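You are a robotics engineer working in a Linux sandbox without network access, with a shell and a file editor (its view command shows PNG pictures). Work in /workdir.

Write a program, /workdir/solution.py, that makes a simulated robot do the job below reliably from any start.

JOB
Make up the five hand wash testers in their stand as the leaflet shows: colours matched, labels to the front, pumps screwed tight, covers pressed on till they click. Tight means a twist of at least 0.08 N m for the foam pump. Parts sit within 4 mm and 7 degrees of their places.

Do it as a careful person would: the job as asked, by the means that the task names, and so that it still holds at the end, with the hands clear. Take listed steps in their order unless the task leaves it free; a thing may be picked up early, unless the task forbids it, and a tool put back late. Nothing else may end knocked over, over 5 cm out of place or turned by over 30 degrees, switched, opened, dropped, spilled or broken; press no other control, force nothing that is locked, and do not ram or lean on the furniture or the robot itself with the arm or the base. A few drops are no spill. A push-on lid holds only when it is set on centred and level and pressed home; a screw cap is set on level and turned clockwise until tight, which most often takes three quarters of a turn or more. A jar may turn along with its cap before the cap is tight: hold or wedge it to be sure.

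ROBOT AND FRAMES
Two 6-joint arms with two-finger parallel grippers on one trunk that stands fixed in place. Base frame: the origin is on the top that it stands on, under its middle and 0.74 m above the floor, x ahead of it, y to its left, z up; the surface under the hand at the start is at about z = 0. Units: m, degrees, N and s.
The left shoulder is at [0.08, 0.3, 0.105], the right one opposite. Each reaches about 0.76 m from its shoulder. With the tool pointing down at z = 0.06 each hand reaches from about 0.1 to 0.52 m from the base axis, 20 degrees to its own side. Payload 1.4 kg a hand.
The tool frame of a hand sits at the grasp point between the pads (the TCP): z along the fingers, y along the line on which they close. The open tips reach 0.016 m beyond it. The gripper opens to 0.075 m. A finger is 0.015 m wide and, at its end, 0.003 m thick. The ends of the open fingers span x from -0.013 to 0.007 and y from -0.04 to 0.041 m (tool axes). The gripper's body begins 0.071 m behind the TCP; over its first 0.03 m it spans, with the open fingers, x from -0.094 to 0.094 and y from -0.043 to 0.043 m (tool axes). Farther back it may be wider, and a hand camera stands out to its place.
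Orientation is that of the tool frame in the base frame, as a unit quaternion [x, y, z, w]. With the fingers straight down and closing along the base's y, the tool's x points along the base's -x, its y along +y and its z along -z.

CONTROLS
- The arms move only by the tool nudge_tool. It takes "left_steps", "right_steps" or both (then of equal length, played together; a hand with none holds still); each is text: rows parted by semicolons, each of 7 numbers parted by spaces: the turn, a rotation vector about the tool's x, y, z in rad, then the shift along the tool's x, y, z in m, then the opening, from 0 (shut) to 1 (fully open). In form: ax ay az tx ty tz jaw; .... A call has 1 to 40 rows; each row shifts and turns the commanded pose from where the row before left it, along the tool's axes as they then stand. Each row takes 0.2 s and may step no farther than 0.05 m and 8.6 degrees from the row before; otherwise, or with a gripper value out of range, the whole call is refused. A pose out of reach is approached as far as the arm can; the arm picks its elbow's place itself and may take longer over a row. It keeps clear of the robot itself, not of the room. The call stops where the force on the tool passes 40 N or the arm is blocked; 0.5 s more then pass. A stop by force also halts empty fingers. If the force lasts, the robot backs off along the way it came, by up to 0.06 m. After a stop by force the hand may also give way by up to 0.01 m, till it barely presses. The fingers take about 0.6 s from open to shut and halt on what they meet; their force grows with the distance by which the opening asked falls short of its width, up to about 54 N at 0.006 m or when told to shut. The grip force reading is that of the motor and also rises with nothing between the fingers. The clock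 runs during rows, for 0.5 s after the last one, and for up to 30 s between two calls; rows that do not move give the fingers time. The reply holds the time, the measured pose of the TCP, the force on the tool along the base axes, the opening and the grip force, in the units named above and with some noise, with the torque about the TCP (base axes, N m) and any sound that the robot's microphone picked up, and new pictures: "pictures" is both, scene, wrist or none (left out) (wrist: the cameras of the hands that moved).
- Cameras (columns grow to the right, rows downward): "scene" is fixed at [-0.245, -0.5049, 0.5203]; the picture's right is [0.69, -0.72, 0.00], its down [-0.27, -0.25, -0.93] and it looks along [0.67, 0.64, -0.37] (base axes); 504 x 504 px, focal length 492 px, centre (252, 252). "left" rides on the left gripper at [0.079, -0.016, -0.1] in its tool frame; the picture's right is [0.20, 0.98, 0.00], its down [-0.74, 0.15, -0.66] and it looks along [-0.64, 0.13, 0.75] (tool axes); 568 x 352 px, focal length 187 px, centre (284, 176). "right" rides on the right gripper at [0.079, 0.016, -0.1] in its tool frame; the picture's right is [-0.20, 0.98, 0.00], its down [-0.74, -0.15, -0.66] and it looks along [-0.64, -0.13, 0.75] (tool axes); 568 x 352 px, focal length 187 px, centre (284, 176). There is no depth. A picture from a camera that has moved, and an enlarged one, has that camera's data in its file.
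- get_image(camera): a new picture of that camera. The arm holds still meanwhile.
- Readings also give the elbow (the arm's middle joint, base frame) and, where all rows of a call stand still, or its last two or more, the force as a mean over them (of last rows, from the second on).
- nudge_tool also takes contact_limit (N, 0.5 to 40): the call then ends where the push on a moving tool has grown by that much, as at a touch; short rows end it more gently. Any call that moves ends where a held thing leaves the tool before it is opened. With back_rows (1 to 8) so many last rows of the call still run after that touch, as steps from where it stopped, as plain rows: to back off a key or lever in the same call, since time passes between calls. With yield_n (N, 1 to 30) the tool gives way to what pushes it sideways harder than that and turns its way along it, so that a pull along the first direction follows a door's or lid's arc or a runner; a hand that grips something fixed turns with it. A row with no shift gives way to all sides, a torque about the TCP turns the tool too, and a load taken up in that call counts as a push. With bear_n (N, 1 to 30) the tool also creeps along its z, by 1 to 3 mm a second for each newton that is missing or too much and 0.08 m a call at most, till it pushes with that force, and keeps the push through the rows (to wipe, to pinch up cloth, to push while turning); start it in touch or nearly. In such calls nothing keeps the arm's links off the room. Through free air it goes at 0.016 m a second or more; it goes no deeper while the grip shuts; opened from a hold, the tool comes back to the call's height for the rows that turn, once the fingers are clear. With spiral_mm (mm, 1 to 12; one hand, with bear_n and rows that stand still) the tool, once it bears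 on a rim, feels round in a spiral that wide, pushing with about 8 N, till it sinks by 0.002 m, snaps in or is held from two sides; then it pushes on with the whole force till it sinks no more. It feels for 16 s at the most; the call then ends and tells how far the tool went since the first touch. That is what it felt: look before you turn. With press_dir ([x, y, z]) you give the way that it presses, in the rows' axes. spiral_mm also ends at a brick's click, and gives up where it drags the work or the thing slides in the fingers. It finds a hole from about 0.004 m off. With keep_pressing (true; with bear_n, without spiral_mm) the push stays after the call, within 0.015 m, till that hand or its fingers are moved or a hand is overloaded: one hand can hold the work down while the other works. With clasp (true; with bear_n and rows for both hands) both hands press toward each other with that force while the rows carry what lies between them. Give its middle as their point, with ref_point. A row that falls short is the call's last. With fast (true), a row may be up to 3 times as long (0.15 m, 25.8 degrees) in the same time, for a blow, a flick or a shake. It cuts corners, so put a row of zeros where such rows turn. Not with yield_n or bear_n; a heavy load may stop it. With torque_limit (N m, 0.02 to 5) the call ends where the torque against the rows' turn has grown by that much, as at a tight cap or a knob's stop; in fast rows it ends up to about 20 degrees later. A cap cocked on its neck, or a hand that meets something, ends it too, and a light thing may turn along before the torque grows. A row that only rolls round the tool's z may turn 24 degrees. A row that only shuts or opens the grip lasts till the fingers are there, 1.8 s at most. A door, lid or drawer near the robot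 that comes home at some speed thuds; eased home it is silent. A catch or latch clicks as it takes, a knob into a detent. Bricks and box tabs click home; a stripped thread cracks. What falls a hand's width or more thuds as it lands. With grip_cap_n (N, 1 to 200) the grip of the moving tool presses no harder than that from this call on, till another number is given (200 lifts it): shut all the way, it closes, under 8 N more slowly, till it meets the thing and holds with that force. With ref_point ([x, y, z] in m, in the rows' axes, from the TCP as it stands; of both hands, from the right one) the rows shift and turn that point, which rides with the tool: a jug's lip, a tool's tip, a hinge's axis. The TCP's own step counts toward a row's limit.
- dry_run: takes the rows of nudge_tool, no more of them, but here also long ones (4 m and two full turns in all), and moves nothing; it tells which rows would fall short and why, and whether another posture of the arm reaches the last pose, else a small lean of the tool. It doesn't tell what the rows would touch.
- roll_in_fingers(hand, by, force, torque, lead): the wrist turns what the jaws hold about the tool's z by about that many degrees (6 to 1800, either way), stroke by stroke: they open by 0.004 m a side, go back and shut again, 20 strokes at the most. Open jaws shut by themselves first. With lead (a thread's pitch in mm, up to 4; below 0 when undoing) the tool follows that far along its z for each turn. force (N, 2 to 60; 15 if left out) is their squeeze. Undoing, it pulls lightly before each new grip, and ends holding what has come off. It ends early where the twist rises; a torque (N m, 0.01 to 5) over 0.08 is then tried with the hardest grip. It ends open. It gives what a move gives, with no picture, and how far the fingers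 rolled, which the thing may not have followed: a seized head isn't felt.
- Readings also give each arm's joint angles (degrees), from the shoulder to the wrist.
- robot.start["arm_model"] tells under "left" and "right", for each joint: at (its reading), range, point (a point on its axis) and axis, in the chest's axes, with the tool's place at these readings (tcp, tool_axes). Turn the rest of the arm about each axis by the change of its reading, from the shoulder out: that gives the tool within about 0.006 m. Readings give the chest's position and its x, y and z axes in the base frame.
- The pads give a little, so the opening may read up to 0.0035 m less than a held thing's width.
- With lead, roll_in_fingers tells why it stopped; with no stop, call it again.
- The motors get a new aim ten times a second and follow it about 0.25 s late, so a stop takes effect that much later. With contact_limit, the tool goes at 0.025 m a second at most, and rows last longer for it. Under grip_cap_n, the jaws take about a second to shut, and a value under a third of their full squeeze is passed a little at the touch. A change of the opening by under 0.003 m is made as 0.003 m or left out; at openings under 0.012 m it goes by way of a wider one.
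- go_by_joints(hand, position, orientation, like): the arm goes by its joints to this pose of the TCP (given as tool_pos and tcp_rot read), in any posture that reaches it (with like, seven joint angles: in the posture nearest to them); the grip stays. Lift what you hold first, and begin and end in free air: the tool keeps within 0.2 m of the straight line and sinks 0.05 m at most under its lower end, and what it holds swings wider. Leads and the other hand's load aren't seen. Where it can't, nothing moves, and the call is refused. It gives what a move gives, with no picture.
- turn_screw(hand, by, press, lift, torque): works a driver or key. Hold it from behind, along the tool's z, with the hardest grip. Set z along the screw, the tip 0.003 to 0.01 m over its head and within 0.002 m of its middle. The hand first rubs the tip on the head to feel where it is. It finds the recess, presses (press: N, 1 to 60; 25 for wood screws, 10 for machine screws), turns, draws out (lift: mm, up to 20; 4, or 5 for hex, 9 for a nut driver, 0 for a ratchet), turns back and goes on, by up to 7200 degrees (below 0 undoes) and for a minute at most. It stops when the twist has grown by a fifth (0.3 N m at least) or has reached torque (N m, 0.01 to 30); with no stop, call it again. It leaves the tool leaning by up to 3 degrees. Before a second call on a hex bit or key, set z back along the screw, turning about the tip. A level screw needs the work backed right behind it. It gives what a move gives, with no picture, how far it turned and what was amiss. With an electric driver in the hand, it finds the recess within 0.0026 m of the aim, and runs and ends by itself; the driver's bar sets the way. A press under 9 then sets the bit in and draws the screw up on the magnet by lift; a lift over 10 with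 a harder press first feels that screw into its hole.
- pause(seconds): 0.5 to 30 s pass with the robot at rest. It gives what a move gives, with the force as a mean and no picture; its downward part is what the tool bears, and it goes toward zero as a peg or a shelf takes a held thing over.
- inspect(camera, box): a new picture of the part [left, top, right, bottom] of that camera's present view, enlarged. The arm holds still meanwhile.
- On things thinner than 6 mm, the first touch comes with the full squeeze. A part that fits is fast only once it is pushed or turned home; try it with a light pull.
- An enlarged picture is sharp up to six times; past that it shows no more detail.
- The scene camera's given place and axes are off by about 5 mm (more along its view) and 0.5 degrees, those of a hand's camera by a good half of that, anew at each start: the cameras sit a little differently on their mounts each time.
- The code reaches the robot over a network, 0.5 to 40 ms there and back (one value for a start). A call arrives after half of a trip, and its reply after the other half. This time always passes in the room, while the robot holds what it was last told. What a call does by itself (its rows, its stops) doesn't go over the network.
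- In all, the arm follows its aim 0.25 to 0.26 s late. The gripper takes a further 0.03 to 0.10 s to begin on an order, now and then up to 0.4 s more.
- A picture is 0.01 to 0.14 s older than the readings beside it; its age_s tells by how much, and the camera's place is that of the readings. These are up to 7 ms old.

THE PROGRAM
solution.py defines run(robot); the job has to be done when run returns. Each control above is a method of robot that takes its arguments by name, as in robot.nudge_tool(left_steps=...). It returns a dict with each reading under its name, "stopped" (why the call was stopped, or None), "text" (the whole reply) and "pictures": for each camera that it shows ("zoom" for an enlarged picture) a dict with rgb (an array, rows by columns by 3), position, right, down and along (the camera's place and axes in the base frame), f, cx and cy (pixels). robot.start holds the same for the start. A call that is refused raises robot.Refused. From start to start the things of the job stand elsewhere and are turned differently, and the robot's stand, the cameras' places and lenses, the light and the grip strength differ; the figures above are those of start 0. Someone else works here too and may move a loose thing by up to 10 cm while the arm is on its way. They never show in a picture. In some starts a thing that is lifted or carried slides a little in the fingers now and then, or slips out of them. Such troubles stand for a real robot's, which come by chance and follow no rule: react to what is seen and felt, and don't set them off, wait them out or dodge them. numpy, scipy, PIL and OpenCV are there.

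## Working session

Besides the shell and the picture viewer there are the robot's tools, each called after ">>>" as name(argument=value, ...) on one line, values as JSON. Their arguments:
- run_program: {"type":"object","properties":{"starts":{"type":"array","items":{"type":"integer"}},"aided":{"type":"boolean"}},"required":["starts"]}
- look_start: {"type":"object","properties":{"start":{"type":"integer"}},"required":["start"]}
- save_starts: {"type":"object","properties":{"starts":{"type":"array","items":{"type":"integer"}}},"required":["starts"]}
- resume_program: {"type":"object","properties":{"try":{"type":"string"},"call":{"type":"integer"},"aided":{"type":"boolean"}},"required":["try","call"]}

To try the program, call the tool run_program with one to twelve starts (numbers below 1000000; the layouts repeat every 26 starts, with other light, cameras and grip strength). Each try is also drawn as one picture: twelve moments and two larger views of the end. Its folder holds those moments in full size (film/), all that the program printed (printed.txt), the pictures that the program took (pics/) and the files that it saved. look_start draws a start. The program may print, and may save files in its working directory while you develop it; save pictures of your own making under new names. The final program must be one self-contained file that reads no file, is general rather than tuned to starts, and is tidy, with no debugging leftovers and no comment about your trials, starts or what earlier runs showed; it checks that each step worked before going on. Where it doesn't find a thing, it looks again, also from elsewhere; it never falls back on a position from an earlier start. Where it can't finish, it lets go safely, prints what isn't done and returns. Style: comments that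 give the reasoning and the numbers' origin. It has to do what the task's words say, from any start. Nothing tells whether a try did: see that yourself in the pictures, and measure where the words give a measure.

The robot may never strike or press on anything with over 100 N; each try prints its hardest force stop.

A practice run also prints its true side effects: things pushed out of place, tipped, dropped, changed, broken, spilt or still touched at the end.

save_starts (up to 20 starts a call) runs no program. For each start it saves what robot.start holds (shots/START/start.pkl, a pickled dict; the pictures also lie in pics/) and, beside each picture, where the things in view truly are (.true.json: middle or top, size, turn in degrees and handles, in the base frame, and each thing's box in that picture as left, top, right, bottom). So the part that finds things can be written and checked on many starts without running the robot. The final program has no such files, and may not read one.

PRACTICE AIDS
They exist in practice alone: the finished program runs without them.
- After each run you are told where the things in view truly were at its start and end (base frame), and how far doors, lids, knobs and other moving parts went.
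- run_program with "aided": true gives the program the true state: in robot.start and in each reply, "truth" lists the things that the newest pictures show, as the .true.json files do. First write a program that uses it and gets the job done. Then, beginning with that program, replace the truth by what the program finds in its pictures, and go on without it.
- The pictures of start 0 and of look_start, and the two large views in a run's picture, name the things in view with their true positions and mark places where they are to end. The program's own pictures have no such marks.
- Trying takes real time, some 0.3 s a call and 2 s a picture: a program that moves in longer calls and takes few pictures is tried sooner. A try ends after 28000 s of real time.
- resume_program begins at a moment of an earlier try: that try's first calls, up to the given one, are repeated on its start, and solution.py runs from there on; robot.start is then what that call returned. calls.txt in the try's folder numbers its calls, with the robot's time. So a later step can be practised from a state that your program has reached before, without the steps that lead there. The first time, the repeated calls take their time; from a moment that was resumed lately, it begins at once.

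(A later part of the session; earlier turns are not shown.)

```bash
cd /workdir && cat src/0*.py src/1*.py src/2*.py
```

```text
import copy
import itertools
import math
from collections import namedtuple
from operator import itemgetter

import cv2
import numpy as np
from scipy.linalg import block_diag
from scipy.spatial import ConvexHull
from scipy.spatial.distance import cdist

MM = 0.001
DEG = math.pi / 180
UP = np.array([0.0, 0.0, 1.0])
FIRST = itemgetter(0)


class Trouble(Exception):
    """A step did not work out; the text says what was seen or felt."""


# ---------------------------------------------------------------- poses

def rot(vector):
    return cv2.Rodrigues(np.asarray(vector, float))[0]


def rotvec(R):
    """The rotation vector of R; the sine form keeps very small turns exact."""
    v = np.array([R[2, 1] - R[1, 2], R[0, 2] - R[2, 0], R[1, 0] - R[0, 1]]) / 2
    s, c = np.linalg.norm(v), (np.trace(R) - 1) / 2
    if c < -0.9:
        return cv2.Rodrigues(np.ascontiguousarray(R))[0].ravel()
    return v * (math.atan2(s, c) / s) if s > 1e-9 else v


def from_quaternion(xyzw):
    sine = size(xyzw[:3])
    return rot(np.multiply(xyzw[:3], 2 * math.atan2(sine, xyzw[3]) / max(sine, 1e-9)))


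def to_quaternion(R):
    vector = rotvec(R)
    return np.r_[vector * np.sinc(size(vector) / (2 * math.pi)) / 2, math.cos(size(vector) / 2)]


def pose(p=(0, 0, 0), R=None):
    T = np.eye(4)
    T[:3, 3] = p
    if R is not None:
        T[:3, :3] = R
    return T


def standing(x, y, z=0.0, yaw=0.0):
    return pose((x, y, z), rot(UP * yaw))


def inverse(T):
    return pose(-T[:3, :3].T @ T[:3, 3], T[:3, :3].T)


def place(T, points):
    return np.asarray(points) @ T[:3, :3].T + T[:3, 3]


def carried(frames, balls):
    """Balls (x, y, z, radius) given in each of an array of frames, in the base frame."""
    centres = balls[..., :3] @ frames[:, :3, :3].transpose(0, 2, 1) + frames[:, None, :3, 3]
    return np.concatenate([centres, np.broadcast_to(balls[..., 3:], centres.shape[:2] + (1,))], 2)


def shifted(T, by):
    """A pose, or an array of poses, moved along the base axes."""
    result = np.array(T)
    result[..., :3, 3] += by
    return result


def backed(T, by):
    """A tool pose, or an array of them, drawn back along its fingers."""
    return T @ pose((0, 0, -by))


def twisted(T, twist):
    """T after a shift (first three) and a turn (last three) along its own axes."""
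    return T @ pose(twist[:3], rot(twist[3:]))


def gap(A, B):
    """Shift and turn, along the base axes, that lead from A to B."""
    return np.r_[B[:3, 3] - A[:3, 3], rotvec(B[:3, :3] @ A[:3, :3].T)]


def moved(T, step):
    """T after a shift and turn along the base axes: undoes gap()."""
    return pose(T[:3, 3] + step[:3], rot(step[3:]) @ T[:3, :3])


def own_axes(T):
    """Maps a small motion along T's own axes to (shift at the base origin, turn)."""
    R, M = T[:3, :3], np.zeros((6, 6))
    M[:3, :3] = M[3:, 3:] = R
    M[:3, 3:] = np.cross(T[:3, 3], R.T).T
    return M


def yaw_of(T):
    return math.atan2(T[1, 0], T[0, 0])


def lean_of(T):
    return math.acos(np.clip(T[2, 2], -1, 1))


def wrap(angle):
    return (angle + math.pi) % (2 * math.pi) - math.pi


def unit(v):
    return v / np.linalg.norm(v)


def size(v):
    return float(np.linalg.norm(v))
# ---------------------------------------------------------------- shapes
# Sizes in mm, measured in enlarged pictures. Each thing's frame is at the middle of its foot.

def ring(z, half_x, half_y=None, corner=None, n=8):
    """Points round a rounded rectangle, or a circle if only a radius is given."""
    half_y = half_x if half_y is None else half_y
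    corner = half_x if corner is None else corner
    a = (np.arange(4 * n) + 0.5) * math.pi / (2 * n)
    c, s = np.cos(a), np.sin(a)
    x = np.sign(c) * (half_x - corner) + corner * c
    y = np.sign(s) * (half_y - corner) + corner * s
    return np.c_[x, y, np.full(4 * n, z)] * MM


class Solid:
    """A convex piece. Its corners give its outline, its faces tell what it hides.

    `look` names what its edge is told by: "own" paint, "wood", "white", "dark", or None for no edge.
    """

    def __init__(self, look, corners, coarse=None, rounding=0.0):
        self.look, self.corners, self.rounding = look, corners, rounding
        self.coarse = corners if coarse is None else coarse
        faces = ConvexHull(self.coarse).equations
        self.faces = faces[np.unique(np.round(faces, 4), axis=0, return_index=True)[1]]
        self.centre, self.half = (corners.max(0) + corners.min(0)) / 2, np.ptp(corners, axis=0) / 2

    def hides(self, eye, points, margin):
        """Which lines of sight meet the piece, grown by margin: before their points, and at all."""
        normals = self.faces[:, :3]
        at_eye = normals @ eye + self.faces[:, 3] - margin
        rate = (points - eye) @ normals.T
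        cross = -at_eye / np.where(np.abs(rate) < 1e-12, 1e-12, rate)
        enter = np.where(rate < 0, cross, 0).max(1)
        leave = np.where(rate >= 0, cross, np.inf).min(1)
        return (enter < leave) & (enter < 1), enter < leave

    def distance(self, points):
        """Signed distance from the upright, round-cornered box that encloses the piece."""
        x, y, z = (np.abs(points - self.centre) - self.half).T
        x, y = x + self.rounding, y + self.rounding
        side = np.hypot(np.maximum(x, 0), np.maximum(y, 0)) + np.minimum(np.maximum(x, y), 0) - self.rounding
        return np.hypot(np.maximum(side, 0), np.maximum(z, 0)) + np.minimum(np.maximum(side, z), 0)


def turned(look, *rings, at=(0, 0, 0)):
    fine, coarse = (np.vstack([ring(*r, n=n) for r in rings]) + np.multiply(at, MM) for n in (8, 3))
    return Solid(look, fine, coarse, max(r[-1] for r in rings if r[1] == max(w[1] for w in rings)) * MM)


def block(look, x, y, z):
    return Solid(look, np.array([(a, b, c) for a in x for b in y for c in z]) * MM)


class Shape:
    """Convex pieces, and the rims of holes, which look darker inside."""

    def __init__(self, solids, rims=()):
        self.solids, self.rims = solids, rims
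        self.corners = np.vstack([s.coarse for s in solids])
        self.low, self.high = self.corners.min(0), self.corners.max(0)
        self.outposts = np.pad(self.corners, ((0, 0), (0, 1)))    # the corners as balls without size
        self.middle = (self.low + self.high) / 2
        self.painted = [s for s in solids if s.look in ("own", "wood")]
        self.radius = np.linalg.norm(self.corners - self.middle, axis=1).max()

    def distance(self, points):
        return np.min([solid.distance(points) for solid in self.solids], 0)


# The leaflet's order of the pockets, from the left for someone who faces the tags. The tags are on
# the stand's -y face, and a bottle's label is on its own -y face.
COLOURS = ("pink", "yellow", "green", "blue", "orange")
POCKET_PITCH, STAND_TOP = 76 * MM, 34 * MM
POCKET_X = dict(zip(COLOURS, np.arange(-2, 3) * POCKET_PITCH))
STAND = Shape([block("wood", (-195, 195), (-34.8, 34.8), (0, 34))],
              [np.array([(x + a * 23.8 * MM, b * 16.8 * MM, STAND_TOP) for a, b in ((1, 1), (-1, 1), (-1, -1), (1, -1))])
               for x in POCKET_X.values()])
RACK = Shape([block("wood", (-125, 125), (-40, 40), (0, 6)), block("wood", (-125, 125), (-22, 22), (6, 72))])
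RACK_PITCH = 50 * MM
BOTTLE = Shape([turned("own", (0, 20.7, 13.6, 2.6), (2, 22.8, 15.7, 3.6), (70.5, 22.8, 15.7, 3.6),
                       (72.7, 20.8, 13.7, 2.6), (74, 11.5)),
                turned("own", (72, 11.5), (85.5, 11.5), (86.5, 10.8))], [ring(86.5, 8.4)])
# From the tip up: tube, chamber, collar, the tier that takes the cover, stem and head.
PUMP = Shape([turned("white", (0, 2), (42, 2)), turned("white", (40, 2), (46, 6), (57.5, 6)),
              turned("own", (57.5, 16.2), (58.5, 16.7), (72.3, 16.7), (73.3, 16)),
              turned("own", (72.3, 13.3), (80.6, 13.3), (82.1, 12.1)),
              turned(None, (82.1, 5), (90.6, 5)), turned("white", (90.6, 9), (100.6, 9), (101.6, 8))])
COVER = Shape([turned("own", (0, 15.5), (33.5, 15.5), (34.2, 14.8))])
COVER_TOP = UP * COVER.high[2]

# The hand, in the tool frame. A finger's pad lies in y = 0: rows of z, its back edge's x, its thickness.
FINGER = np.array([(14.5, -6.1, 1.75), (-14, -27.5, 7.1), (-37, -43.3, 16.9), (-57, -90, 23), (-74, -90, 25)])
FINGER_FRONT = 7.0
HAND = Shape([block(None, (-95, 7), (-48, 48), (-110, -70)), turned(None, (-175, 30), (-94, 30), at=(-44, 0, 0))])
LENS = Shape([block(None, (-16, 16), (-16, 16), (-30, 2))])
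FULL_OPENING = 0.075


def finger_shape(side):
    cuts = [[(x, side * y, z) for x, y in ((FINGER_FRONT, 0), (FINGER_FRONT, thick), (back, 0), (back, 1.75))]
            for z, back, thick in FINGER]
    return Shape([Solid(look, np.array(a + b) * MM) for look, a, b in zip(("dark", "dark", None, None), cuts, cuts[1:])])


def shut_hand():
    """Balls that fill the shut hand: x, y, z, radius, and the side to which each goes as the hand opens.

    The last one is the camera's, counted from its lens.
    """
    balls = []
    for z, count in ((13.5, 2), (7, 3), (0, 3), (-8, 3), (-17, 4), (-28, 4), (-42, 4), (-60, 5)):
        back, thick = (np.interp(-z, -FINGER[:, 0], column) for column in FINGER[:, 1:].T)
        radius = max(thick / 2, 2.0)
        balls += [(x, side * thick / 2, z, radius, side) for side in (1, -1)
                  for x in np.linspace(back + radius, FINGER_FRONT - radius, count)]
    balls += [(x, y, -86, 17, 0) for x in (-82, -56, -30, -6) for y in (-32, 0, 32)]
    balls += [(-44, 0, -120, 34, 0), (-44, 0, -160, 38, 0), (20, 0, -120, 14, 0), (55, 0, -118, 18, 0), (9, 0, -12, 23, 0)]
    return np.array(balls) * (MM, MM, MM, MM, 1)


def hand_balls(openings):
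    """The hand's balls (x, y, z, radius) for each of the openings."""
    balls = np.tile(SHUT_HAND[:, :4], (len(openings), 1, 1))
    balls[..., 1] += np.outer(openings, SHUT_HAND[:, 4]) / 2
    return balls


SHUT_HAND = shut_hand()
DOWN = np.diag([-1.0, 1.0, -1.0])
PAD = np.array([0.0, 0.0, 8 * MM])    # the spot between the pads that goes onto a thing's axis
TIP_CORNERS = np.array([(-5.0, 0.0, 16.0), (7.0, 0.0, 16.0)]) * MM    # of the shut fingers' end


def tool_pose(p, heading, tilt):
    """A pose whose fingers point down, tilted about the closing line toward the heading."""
    return pose(p, rot(UP * heading) @ rot((0, -tilt, 0)) @ DOWN)


def yaws(frame, step_deg, span_deg=360):
    """A frame turned about the upright through the base origin, in even steps."""
    return np.array([standing(0, 0, 0, a * DEG) @ frame for a in range(0, span_deg, step_deg)])


class Kind:
    """What bottles, pumps and covers each have in common (mm, degrees, N).

    holds: where the pads may close on it, the usual place first: height, heading, width, and a cost for a
    poor hold. A round thing has one heading and may be spun to any. rests: the ways in which it stands
    or lies, the proper one first: the usual hold's height then, and the turn. stops: those of them in which
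    it may be put down. seat: its final height over its base's foot. gates: the heights over the seat at
    which it is checked on the way in, each with the sideways error allowed there, which is small just
    above a tight fit, and with the height over which it must have been caught on a rim.
    """

    def __init__(self, name, shape, holds, squeeze, rests, stops, seat, gates):
        self.name, self.shape, self.squeeze = name, shape, squeeze
        self.grip, self.seat, self.gates = UP * holds[0][0] * MM, seat * MM, np.multiply(gates, MM)
        self.rests = [pose(UP * height * MM, rot(np.multiply(turn, DEG))) @ pose(-self.grip) for height, *turn in rests]
        self.stops = [self.rests[k] for k in stops]
        self.round = not any(hold[1] for hold in holds)
        self.spins = yaws(np.eye(4), 15 if self.round else 360)
        height, heading, width, cost, tilt = np.array([(*hold, tilt) for hold in holds for tilt in range(-140, 141, 10)]).T
        grasps = backed(np.array([tool_pose(UP * z * MM, a * DEG, b * DEG) for z, a, b in zip(height, heading, tilt)]), PAD[2])
        # On a thin place the fingers must not meet a thicker one.
        balls = carried(grasps, hand_balls((width + 4) * MM)[:, :-1])
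        free = np.array([(shape.distance(each[:, :3]) > each[:, 3]).all() for each in balls])
        self.grasps, self.widths, self.costs = grasps[free], width[free] * MM, cost[free]


# The usual holds leave the fingertips clear of the stand, the rack's top and the pump's collar. A bottle in a
# tight corner is taken by its neck, which allows any heading. A pump that lies too near something for a
# finger to pass its collar is taken by its head or its tube. It lies on the collar's upper edge and on its
# head, with the tube 16 degrees up.
BOTTLES = Kind("bottle", BOTTLE, holds=[(52, 0, 31.7, 0), (52, 90, 45.6, 0), (52, 180, 31.7, 0), (52, 270, 45.6, 0),
                                        *((83, heading, 22, 3.5) for heading in range(0, 360, 30))],
               squeeze=20, rests=[(52, 0, 0, 0), (16, 90, 0, 0), (23, 0, 90, 0)], stops=[0],
               seat=8, gates=[(33, 1, 60), (14, 4, 22), (0, 4, 9)])
PUMPS = Kind("pump", PUMP, holds=[(69.5, 0, 33.4, 0), (96.5, 0, 19, 5), (15, 0, 4, 3), (28, 0, 4, 3)],
             squeeze=15, rests=[(83.5, 0, 0, 0), (16.8, 0, 106, 0)], stops=[1],
             seat=16.5, gates=[(77, 2.5, 100), (17, 1, 22), (10, 5, 15)])
COVERS = Kind("cover", COVER, holds=[(20, 0, 31, 0)],
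              squeeze=8, rests=[(20, 0, 0, 0), (15.5, 0, 90, 0)], stops=[0, 1],
              seat=74.4, gates=[(33, 1.3, 60), (13, 1, 19), (1, 4, 6)])cat: 'src/0*.py': No such file or directory
```

```bash
cd /workdir && cat src/3*.py src/4*.py src/5*.py
```

```text
# ---------------------------------------------------------------- pictures

# Hue (degrees) and saturation of each paint and of the wood, with the grey top made neutral.
PAINT = {"pink": (-30, 0, 0.27, 0.85), "yellow": (41, 55, 0.62, 1.2), "green": (105, 152, 0.38, 1.2),
         "blue": (207, 234, 0.52, 1.2), "orange": (3, 23.3, 0.5, 1.2), "wood": (22, 41, 0.30, 0.86)}


def hue_and_saturation(rgb):
    hsv = cv2.cvtColor(np.ascontiguousarray(rgb, np.float32), cv2.COLOR_RGB2HSV)
    # Gloss makes orange paler and a little redder. The slant in the hue keeps it apart from the wood.
    hue = (hsv[..., 0] + 60) % 360 - 60 + 7 * (0.9 - hsv[..., 1])
    # Grain makes near-black pixels look colourful, so their saturation is faded out.
    return hue, hsv[..., 1] * np.clip((hsv[..., 2] - 6) / 10, 0, 1)


def paint_share(hue, saturation, look):
    """0 to 1: how well each pixel matches a paint."""
    low, high, pale, deep = PAINT[look]
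    by_hue = np.minimum(hue - low, high - hue) / 4 + 0.5
    by_saturation = np.minimum(saturation - pale, deep - saturation) / 0.1 + 0.5
    return np.clip(by_hue, 0, 1) * np.clip(by_saturation, 0, 1)


def grey_balance(rgb):
    """The colour cast, from the nearly grey pixels: top and walls fill most of a whole picture."""
    pixels = rgb[::3, ::3].reshape(-1, 3).astype(np.float32)
    top = pixels.max(1)
    grey = pixels[(top > 45) & (top < 245) & (top - pixels.min(1) < 0.3 * top)]
    return np.median(grey / grey.mean(1, keepdims=True), 0)


class Picture:
    """A picture with its lens. `frame` is where its `camera` is now believed to have been, and `screens`
    are the robot's own parts and the surroundings, which may be in the way."""

    def __init__(self, data, balance):
        self.camera, self.f = None, data["f"]
        self.centre = np.array([data["cx"], data["cy"]]) - 0.5
        self.rgb = cv2.GaussianBlur(data["rgb"].astype(np.float32) / balance, (0, 0), 0.7)
        self.extent = np.array(self.rgb.shape[1::-1])
        axes = rot(rotvec(np.array([data["right"], data["down"], data["along"]], float).T))
        self.frame = pose(data["position"], axes)
        self.unsure, self.shares, self.screens = 0.0, {}, []

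    def follow_camera(self, n):
        """Takes the camera's newest place, unless it has moved on; tells how the filter moves the picture."""
        if self.unsure:
            return np.zeros((6, n))
        self.frame = self.camera.frame
        return self.camera.motion(n)

    def still(self):
        """A copy that no longer follows or corrects its camera, and is trusted to a millimetre."""
        picture = copy.copy(self)
        picture.unsure = 1 * MM
        picture.screens = [Thing(screen.shape, screen.frame) for screen in self.screens]
        return picture

    def share(self, look):
        if not self.shares:
            hue, saturation = hue_and_saturation(self.rgb)
            self.shares.update({name: paint_share(hue, saturation, name) for name in PAINT})
        return self.shares[look]

    def project(self, points):
        """Pixels and depths of points given in the base frame."""
        local = (points - self.frame[:3, 3]) @ self.frame[:3, :3]
        depth = local[..., 2]
        return local[..., :2] / np.maximum(depth, 1e-3)[..., None] * self.f + self.centre, depth

    def shows(self, pixels, depth, border=0):
        return (depth > 0.015) & (pixels >= border).all(-1) & (pixels <= self.extent - 1 - border).all(-1)

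    def sees(self, points, things=()):
        """Which of the points are in the picture, and behind neither a screen nor one of the things."""
        return self.shows(*self.project(points)) & ~hidden(self.frame[:3, 3], points, [*things, *self.screens])

    def sample(self, pixels):
        pixels = pixels.astype(np.float32)
        return cv2.remap(self.rgb, pixels[..., 0], pixels[..., 1], cv2.INTER_LINEAR, borderMode=cv2.BORDER_REPLICATE)

    def find_edges(self, pixels, normals, look, reach):
        """How far along each outward normal the true edge lies (px), and how clear it is (0 to 1)."""
        band = 4
        steps = np.arange(-reach - band, reach + band + 1)
        lines = pixels[:, None] + steps[:, None] * normals[:, None]
        side = (normals[:, ::-1] * (1, -1))[:, None]
        profile = sum(self.sample(lines + k * side) for k in (-1, 0, 1)) / 3
        if look in PAINT:
            level = paint_share(*hue_and_saturation(profile), look)
        else:
            level = np.log(profile.mean(2) + 6) * (-1.6 if look == "dark" else 2.5)
        sums = np.cumsum(np.pad(level, ((0, 0), (1, 0))), 1)
        at = np.arange(band, len(steps) - band)
        contrast = ((sums[:, at] - sums[:, at - band]) - (sums[:, at + band + 1] - sums[:, at + 1])) / band
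        if look == "white":
            contrast = np.abs(contrast)
        # Of several edges the nearer one is likelier.
        nearness = 1 - 0.5 * (steps[at] / (reach + 1)) ** 2
        best = at[np.argmax(np.tanh(contrast) * nearness, 1)]
        rows = np.arange(len(pixels))
        clear = np.clip(contrast[rows, best - band], 0, 1)
        # A paint's share flips off-centre in a blurred edge; the steepest colour change does not.
        slope = np.zeros(level.shape)
        slope[:, 1:-1] = np.linalg.norm(profile[:, 2:] - profile[:, :-2], axis=2)
        near = best[:, None] + np.arange(-2, 3)
        peak = near[rows, np.argmax(slope[rows[:, None], near], 1)]
        a, b, c = (slope[rows, peak + k] for k in (-1, 0, 1))
        fraction = np.clip((a - c) / np.minimum(2 * (a - 2 * b + c), -1e-6), -0.5, 0.5)
        inside = self.shows(lines[rows, peak], np.ones(len(rows)), border=band)
        return steps[peak] + fraction, clear * inside


def along_loop(picture, loop, spacing):
    """Evenly spread points on a closed line in space, with their normals out of it in the picture."""
    eye, axis = picture.frame[:3, 3], picture.frame[:3, 2]
    # Only what lies 20 mm or more before the camera counts.
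    a, b = loop, np.roll(loop, -1, 0)
    da, db = (a - eye) @ axis, (b - eye) @ axis
    front = np.maximum(da, db) > 0.02
    cut = a + (b - a) * ((0.02 - da) / np.where(da == db, 1, db - da))[:, None]
    a, b = np.where(da[:, None] < 0.02, cut, a), np.where(db[:, None] < 0.02, cut, b)
    (pa, da), (pb, db) = picture.project(a), picture.project(b)
    length = np.linalg.norm(pb - pa, axis=1) * front
    ends = np.cumsum(length)
    marks = np.arange(spacing / 2, ends[-1], max(spacing, ends[-1] / 4000))
    k = np.searchsorted(ends, marks)
    share = 1 - (ends[k] - marks) / length[k]
    share = share * da[k] / (share * da[k] + (1 - share) * db[k])
    points = a[k] + share[:, None] * (b[k] - a[k])
    normals = ((pb - pa)[k] / length[k, None])[:, ::-1] * (1, -1)
    # Which way round the loop runs is judged in space, as part of it may lie behind the camera.
    if np.cross(loop - eye, np.roll(loop, -1, 0) - eye).sum(0) @ (loop.mean(0) - eye) < 0:
        normals = -normals
    return points, normals


def outline_loop(eye, corners):
    """The corners of a convex piece that make its outline as seen from eye, in order."""
    rays = corners - eye
    rays /= np.linalg.norm(rays, axis=1, keepdims=True)
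    axis = unit(rays.mean(0))
    u = unit(np.cross(axis, (0.6, 0.64, 0.48)))
    flat = np.c_[rays @ u, rays @ np.cross(axis, u)] / np.maximum(rays @ axis, 0.02)[:, None]
    return corners[cv2.convexHull(flat.astype(np.float32) * 1000, returnPoints=False).ravel()]


def outline(picture, thing, others, spacing=5):
    """Visible edge points of a thing: a list of (look, points, normals), one for each piece."""
    eye, T = picture.frame[:3, 3], thing.frame
    loops = [(s.look, s, outline_loop(eye, place(T, s.corners))) for s in thing.shape.solids if s.look]
    if (eye - T[:3, 3]) @ T[:3, 2] > thing.shape.high[2]:
        loops += [("dark", None, place(T, rim)) for rim in thing.shape.rims]
    found = []
    for look, solid, loop in loops:
        points, normals = along_loop(picture, loop, spacing)
        keep = picture.shows(*picture.project(points), border=3)
        points, normals = points[keep], normals[keep]
        if not len(points):
            continue
        look = thing.colour if look == "own" else look
        keep = np.ones(len(points), bool)
        if solid is not None:
            own_eye, own_points = place(inverse(T), eye), place(inverse(T), points)
            for other in thing.shape.solids:
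                if other is not solid:
                    before, in_line = other.hides(own_eye, own_points, 0.3 * MM)
                    keep &= ~(in_line if other.look == solid.look else before)
        keep &= ~hidden(eye, points, [o for o in others if o is not thing], look)
        if keep.any():
            found.append((look, points[keep], normals[keep]))
    return found


def hidden(eye, points, things, paint=None):
    """Which points lie behind one of the things, or nearly. A paint's edge is also lost before that paint."""
    result, blur = np.zeros(len(points), bool), 1.5 * MM
    rays = points - eye
    rays /= np.linalg.norm(rays, axis=1, keepdims=True)
    for thing in things:
        to_middle = place(thing.frame, thing.shape.middle) - eye
        near = to_middle @ to_middle - np.maximum(rays @ to_middle, 0) ** 2 < (thing.shape.radius + blur) ** 2
        if near.any():
            back = inverse(thing.frame)
            own_eye, own_points = place(back, eye), place(back, points[near])
            for solid in thing.shape.solids:
                before, in_line = solid.hides(own_eye, own_points, blur)
                result[near] |= in_line if solid.look == "own" and thing.colour == paint else before
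    return result
# ---------------------------------------------------------------- kinematics

REAL_JOINTS = [0, 1, 3, 4, 5, 6]    # the third of the seven readings is a dummy


def turns(axis, angles):
    """Rotation matrices about one axis for an array of angles."""
    K = np.cross(np.eye(3), axis)
    a = np.asarray(angles)[..., None, None]
    return np.eye(3) + np.sin(a) * K + (1 - np.cos(a)) * (K @ K)


def spin(R, v):
    return (R @ np.asarray(v)[..., None])[..., 0]


def angle_about(axis, a, b):
    """The turn about axis that brings a in line with b."""
    return np.arctan2(np.cross(a, b) @ axis, (a * b).sum(-1) - (a @ axis) * (b @ axis))


class Chain:
    """One arm's geometry as the robot describes it. All methods take whole arrays of poses."""

    def __init__(self, model, chest):
        self.at = np.radians(model["at"])[REAL_JOINTS]
        self.low, self.high = np.radians(model["range"])[REAL_JOINTS].T
        self.points = np.array(model["point"])[REAL_JOINTS] + chest
        self.axes = np.array([unit(a) for a in np.array(model["axis"])[REAL_JOINTS]])
        self.home = pose(np.add(model["tcp"], chest), rot(rotvec(np.array(model["tool_axes"]).T)))
        # The last two axes cross in the plane of the arm, which allows a solution in closed form.
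        self.wrist = self.points[5] + self.axes[5] * ((self.points[4] - self.points[5]) @ self.axes[5])
        # A straight elbow and a wrist turned square to the arm lose a freedom: keep well short of both.
        straight = self.at[2] - angle_about(self.axes[1], *np.diff(self.points[1:4], axis=0))
        self.low[2] = straight + 15 * DEG
        self.low[4] += 12 * DEG
        self.high[4] -= 12 * DEG

    def links(self, q):
        """How each link has moved from where the model shows it."""
        T = np.zeros(q.shape + (4, 4))
        for i in range(6):
            R = turns(self.axes[i], q[..., i] - self.at[i])
            T[..., i, :3, :3], T[..., i, :3, 3], T[..., i, 3, 3] = R, self.points[i] - R @ self.points[i], 1
            if i:
                T[..., i, :, :] = T[..., i - 1, :, :] @ T[..., i, :, :]
        return T

    def forward(self, q):
        return self.links(q)[..., 5, :, :] @ self.home

    def screws(self, q, about=np.zeros(3)):
        """Shift of the point `about` and turn of the hand for a unit turn of each joint (6 by 6)."""
        T = self.links(q)
        axes = spin(T[:, :3, :3], self.axes)
        points = spin(T[:, :3, :3], self.points) + T[:, :3, 3]
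        return np.vstack([np.cross(axes, about - points).T, axes.T])

    def solve(self, T):
        """Joint angles, elbow up, for tool poses; not a number where a pose is too far off."""
        (p1, p2, p3, p4, _, _), (a1, a2, _, _, a5, a6) = self.points, self.axes
        D = T @ inverse(self.home)
        wrist = D[..., :3, :3] @ self.wrist + D[..., :3, 3]
        t1 = angle_about(a1, self.wrist - p1, wrist - p1)
        back = turns(a1, -t1)
        R = back @ D[..., :3, :3]
        side, across = a2 @ a6, a2 @ np.cross(a5, a6)
        t5 = (np.arcsin(np.clip((R @ a6) @ a2, -1, 1)) - math.asin(side)) * np.sign(across)
        R5 = turns(a5, t5)
        pitch = angle_about(a2, R5 @ a6, R @ a6)
        t6 = angle_about(a6, a2 @ R, a2 @ R5)
        reach = spin(back, wrist - p1) + p1 - turns(a2, pitch) @ (self.wrist - p4) - p2
        upper, fore = p3 - p2, p4 - p3
        bend = ((reach ** 2).sum(-1) - upper @ upper - fore @ fore) / (2 * size(upper) * size(fore))
        t3 = np.arccos(np.where(np.abs(bend) < 1, bend, np.nan)) - angle_about(a2, upper, fore)
        t2 = angle_about(a2, upper + turns(a2, t3) @ fore, reach)
        return self.at + np.stack([t1, t2, t3, wrap(pitch - t2 - t3), t5, t6], -1)

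    def room(self, q):
        """How far the tightest joint is from its end; below 0 where there is no solution."""
        return np.nan_to_num(np.minimum(q - self.low, self.high - q).min(-1), nan=-1.0)
# ---------------------------------------------------------------- what is believed

class Thing:
    """Something with a place. It rides on its parent: a hand, the stand, a bottle or nothing.

    `askew` tells that it does not rest flat on the top, so that its height and lean are not known beforehand.
    """

    def __init__(self, shape, state=None, parent=None, colour=None, name=None):
        self.shape, self.state, self.parent, self.colour, self.name = shape, state, parent, colour, name
        self.slot, self.found, self.askew = None, False, False

    @property
    def frame(self):
        return self.state if self.parent is None else self.parent.frame @ self.state

    def adjust(self, state, step):
        self.state = twisted(state, step)

    def motion(self, n):
        """How it moves (shift at the base origin, turn) with each of the filter's n numbers."""
        M = np.zeros((6, n)) if self.parent is None else self.parent.motion(n)
        if self.slot is not None:
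            M[:, self.slot] = own_axes(self.frame)
        return M


class Part(Thing):
    """A bottle, pump or cover, which is to end at `seat` in the frame of `base`.

    `facing` sums up the signs that a bottle's label is on its -y face. `shunned` lists the arms and hand
    poses with which a step on it went wrong.
    """

    def __init__(self, kind, colour, base):
        super().__init__(kind.shape, np.eye(4), colour=colour, name=f"{colour} {kind.name}")
        self.kind, self.base, self.facing = kind, base, 0.0
        self.seat = pose((POCKET_X[colour] * (kind is BOTTLES), 0, kind.seat))
        self.origin, self.fast, self.sought = None, False, False
        self.moves, self.fastenings, self.shunned = 0, 0, []

    @property
    def goal(self):
        return self.base.frame @ self.seat

    @property
    def placed(self):
        """Whether it is on its base; a bottle also has to be right down, with its label to the front."""
        seated = self.state[0, 0] > 0.9 and self.state[2, 3] < self.kind.seat + 4 * MM
        return self.found and self.parent is self.base and (seated or self.kind is not BOTTLES)

    @property
    def upright(self):
        return lean_of(self.frame) < 25 * DEG


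class Belief:
    """One Kalman filter over all that is known only roughly: cameras, joints and things.

    The readings are degrees off and the pockets leave under a millimetre, so every picture is used to
    correct the arm that took it as well as the things that it shows.
    """

    def __init__(self):
        self.P, self.members = np.zeros((0, 0)), []

    def admit(self, member, sigmas):
        member.slot = slice(len(self.P), len(self.P) + len(sigmas))
        self.P = block_diag(self.P, np.diag(np.square(sigmas)))
        self.members.append(member)
        return member

    def put(self, thing, frame, parent=None):
        """Starts a thing afresh at a place; doubt() then says how well that is known."""
        thing.parent, thing.state = parent, frame if parent is None else inverse(parent.frame) @ frame
        self.P[thing.slot, :] = self.P[:, thing.slot] = 0

    def attach(self, thing, parent):
        """Lets a thing ride on another parent from now on, and keeps all that is known of its place."""
        n, frame = len(self.P), thing.frame
        F = np.eye(n)
        F[thing.slot] = np.linalg.solve(own_axes(frame), thing.motion(n) - (parent.motion(n) if parent else 0))
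        self.P = F @ self.P @ F.T
        thing.parent, thing.state = parent, inverse(parent.frame) @ frame if parent else frame

    def doubt(self, thing, shift_mm, turn_deg, axes=None):
        """Adds doubt along and about the axes of the frame `axes`; by default upright ones at its middle."""
        T = thing.frame
        axes = pose(place(T, thing.shape.middle)) if axes is None else axes
        sigmas = np.r_[np.multiply(shift_mm, MM), np.multiply(turn_deg, DEG)]
        M = np.linalg.solve(own_axes(T), own_axes(axes)) * sigmas
        self.P[thing.slot, thing.slot] += M @ M.T

    def save(self):
        return self.P.copy(), [(m, m.state, getattr(m, "parent", None)) for m in self.members]

    def restore(self, saved):
        self.P = saved[0].copy()
        for member, state, parent in saved[1]:
            member.parent = parent
            member.adjust(state, np.zeros(member.slot.stop - member.slot.start))

    def fit(self, pictures, things, blockers, start=None):
        """Moves the belief until the things' outlines lie on the pictures' edges.

        `start` is a first guess at the correction. Returns for each thing how many outline points
        should show, and at how many of them an edge was found.
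        """
        n, before = len(self.P), [m.state for m in self.members]
        total, first_reach, dropped, P = np.zeros(n) if start is None else start, {}, set(), self.P
        for narrowing in (1, 0.45, 0.2, 0) if start is None else (0.45, 0.3, 0.2, 0):
            for member, state in zip(self.members, before):
                member.adjust(state, total[member.slot])
            groups = []
            for picture in pictures:
                lens = picture.follow_camera(n)
                for thing in things:
                    group = Edges(picture, thing, blockers, thing.motion(n) - lens)
                    if len(group.pull):
                        key = (picture, thing)
                        group.search(max(3, round(narrowing * first_reach.setdefault(key, group.spread(self.P)))))
                        group.used = key not in dropped
                        groups.append(group)
            step = np.zeros(n)
            for patience in (3, 1.5, 1, 1):
                A, b = np.zeros((n, n)), np.zeros(n)
                for group in groups:
                    if group.used:
                        weighted = group.pull.T * group.weights(step, patience)
                        A += group.motion.T @ (weighted @ group.pull) @ group.motion
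                        b += group.motion.T @ (weighted @ group.offset)
                P = np.linalg.solve(np.eye(n) + self.P @ A, self.P)
                step = P @ (b + A @ total) - total
            total = total + step
            # What still finds few edges is elsewhere or hidden, and must not pull at the rest.
            if narrowing < 0.3:
                dropped = {(g.picture, g.thing) for g in groups if g.matched(step).mean() < 0.3}
        for member, state in zip(self.members, before):
            member.adjust(state, total[member.slot])
        self.P = (P + P.T) / 2
        for picture in pictures:
            picture.follow_camera(n)
        support = {thing: np.zeros(2) for thing in things}
        for group in groups:
            support[group.thing] += len(group.pull), group.matched(step).sum()
        return support


class Edges:
    """One thing's outline in one picture, and the edges found near it."""

    def __init__(self, picture, thing, blockers, motion):
        self.picture, self.thing, self.motion = picture, thing, motion
        self.pieces = outline(picture, thing, blockers + picture.screens)
        points = np.vstack([np.zeros((0, 3))] + [piece[1] for piece in self.pieces])
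        normals = np.vstack([np.zeros((0, 2))] + [piece[2] for piece in self.pieces])
        pixels, depth = picture.project(points)
        along = np.c_[normals * picture.f, -((pixels - picture.centre) * normals).sum(1)] / depth[:, None]
        along = along @ picture.frame[:3, :3].T
        self.pull = np.c_[along, np.cross(points, along)]
        # Edges are found to 0.35 px and the shapes are good to 0.2 mm.
        self.noise = np.hypot(0.35, (0.2 * MM + picture.unsure) * picture.f / depth)

    def spread(self, P):
        """How far from the outline (px) its edges may lie, by what is not yet known."""
        variance = ((self.pull @ (self.motion @ P @ self.motion.T)) * self.pull).sum(1)
        return min(2.5 * math.sqrt(np.percentile(variance + self.noise ** 2, 75)) + 2, 40)

    def search(self, reach):
        found = [self.picture.find_edges(self.picture.project(points)[0], normals, look, reach)
                 for look, points, normals in self.pieces]
        self.reach = reach
        self.offset, clear = (np.concatenate(column) for column in zip(*found))
        self.clear = clear > 0.35

    def misfit(self, step):
        return np.abs(self.offset - self.pull @ (self.motion @ step))

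    def weights(self, step, patience):
        scale = patience * np.maximum(1.5 * self.noise, self.reach / 6)
        # Neighbouring points err alike, so a whole outline counts as some 25 measurements.
        return self.clear / (1 + (self.misfit(step) / scale) ** 2) ** 2 / self.noise ** 2 * min(1, 25 / len(self.noise))

    def matched(self, step):
        return self.clear & (self.misfit(step) < 2.5 * self.noise)
```

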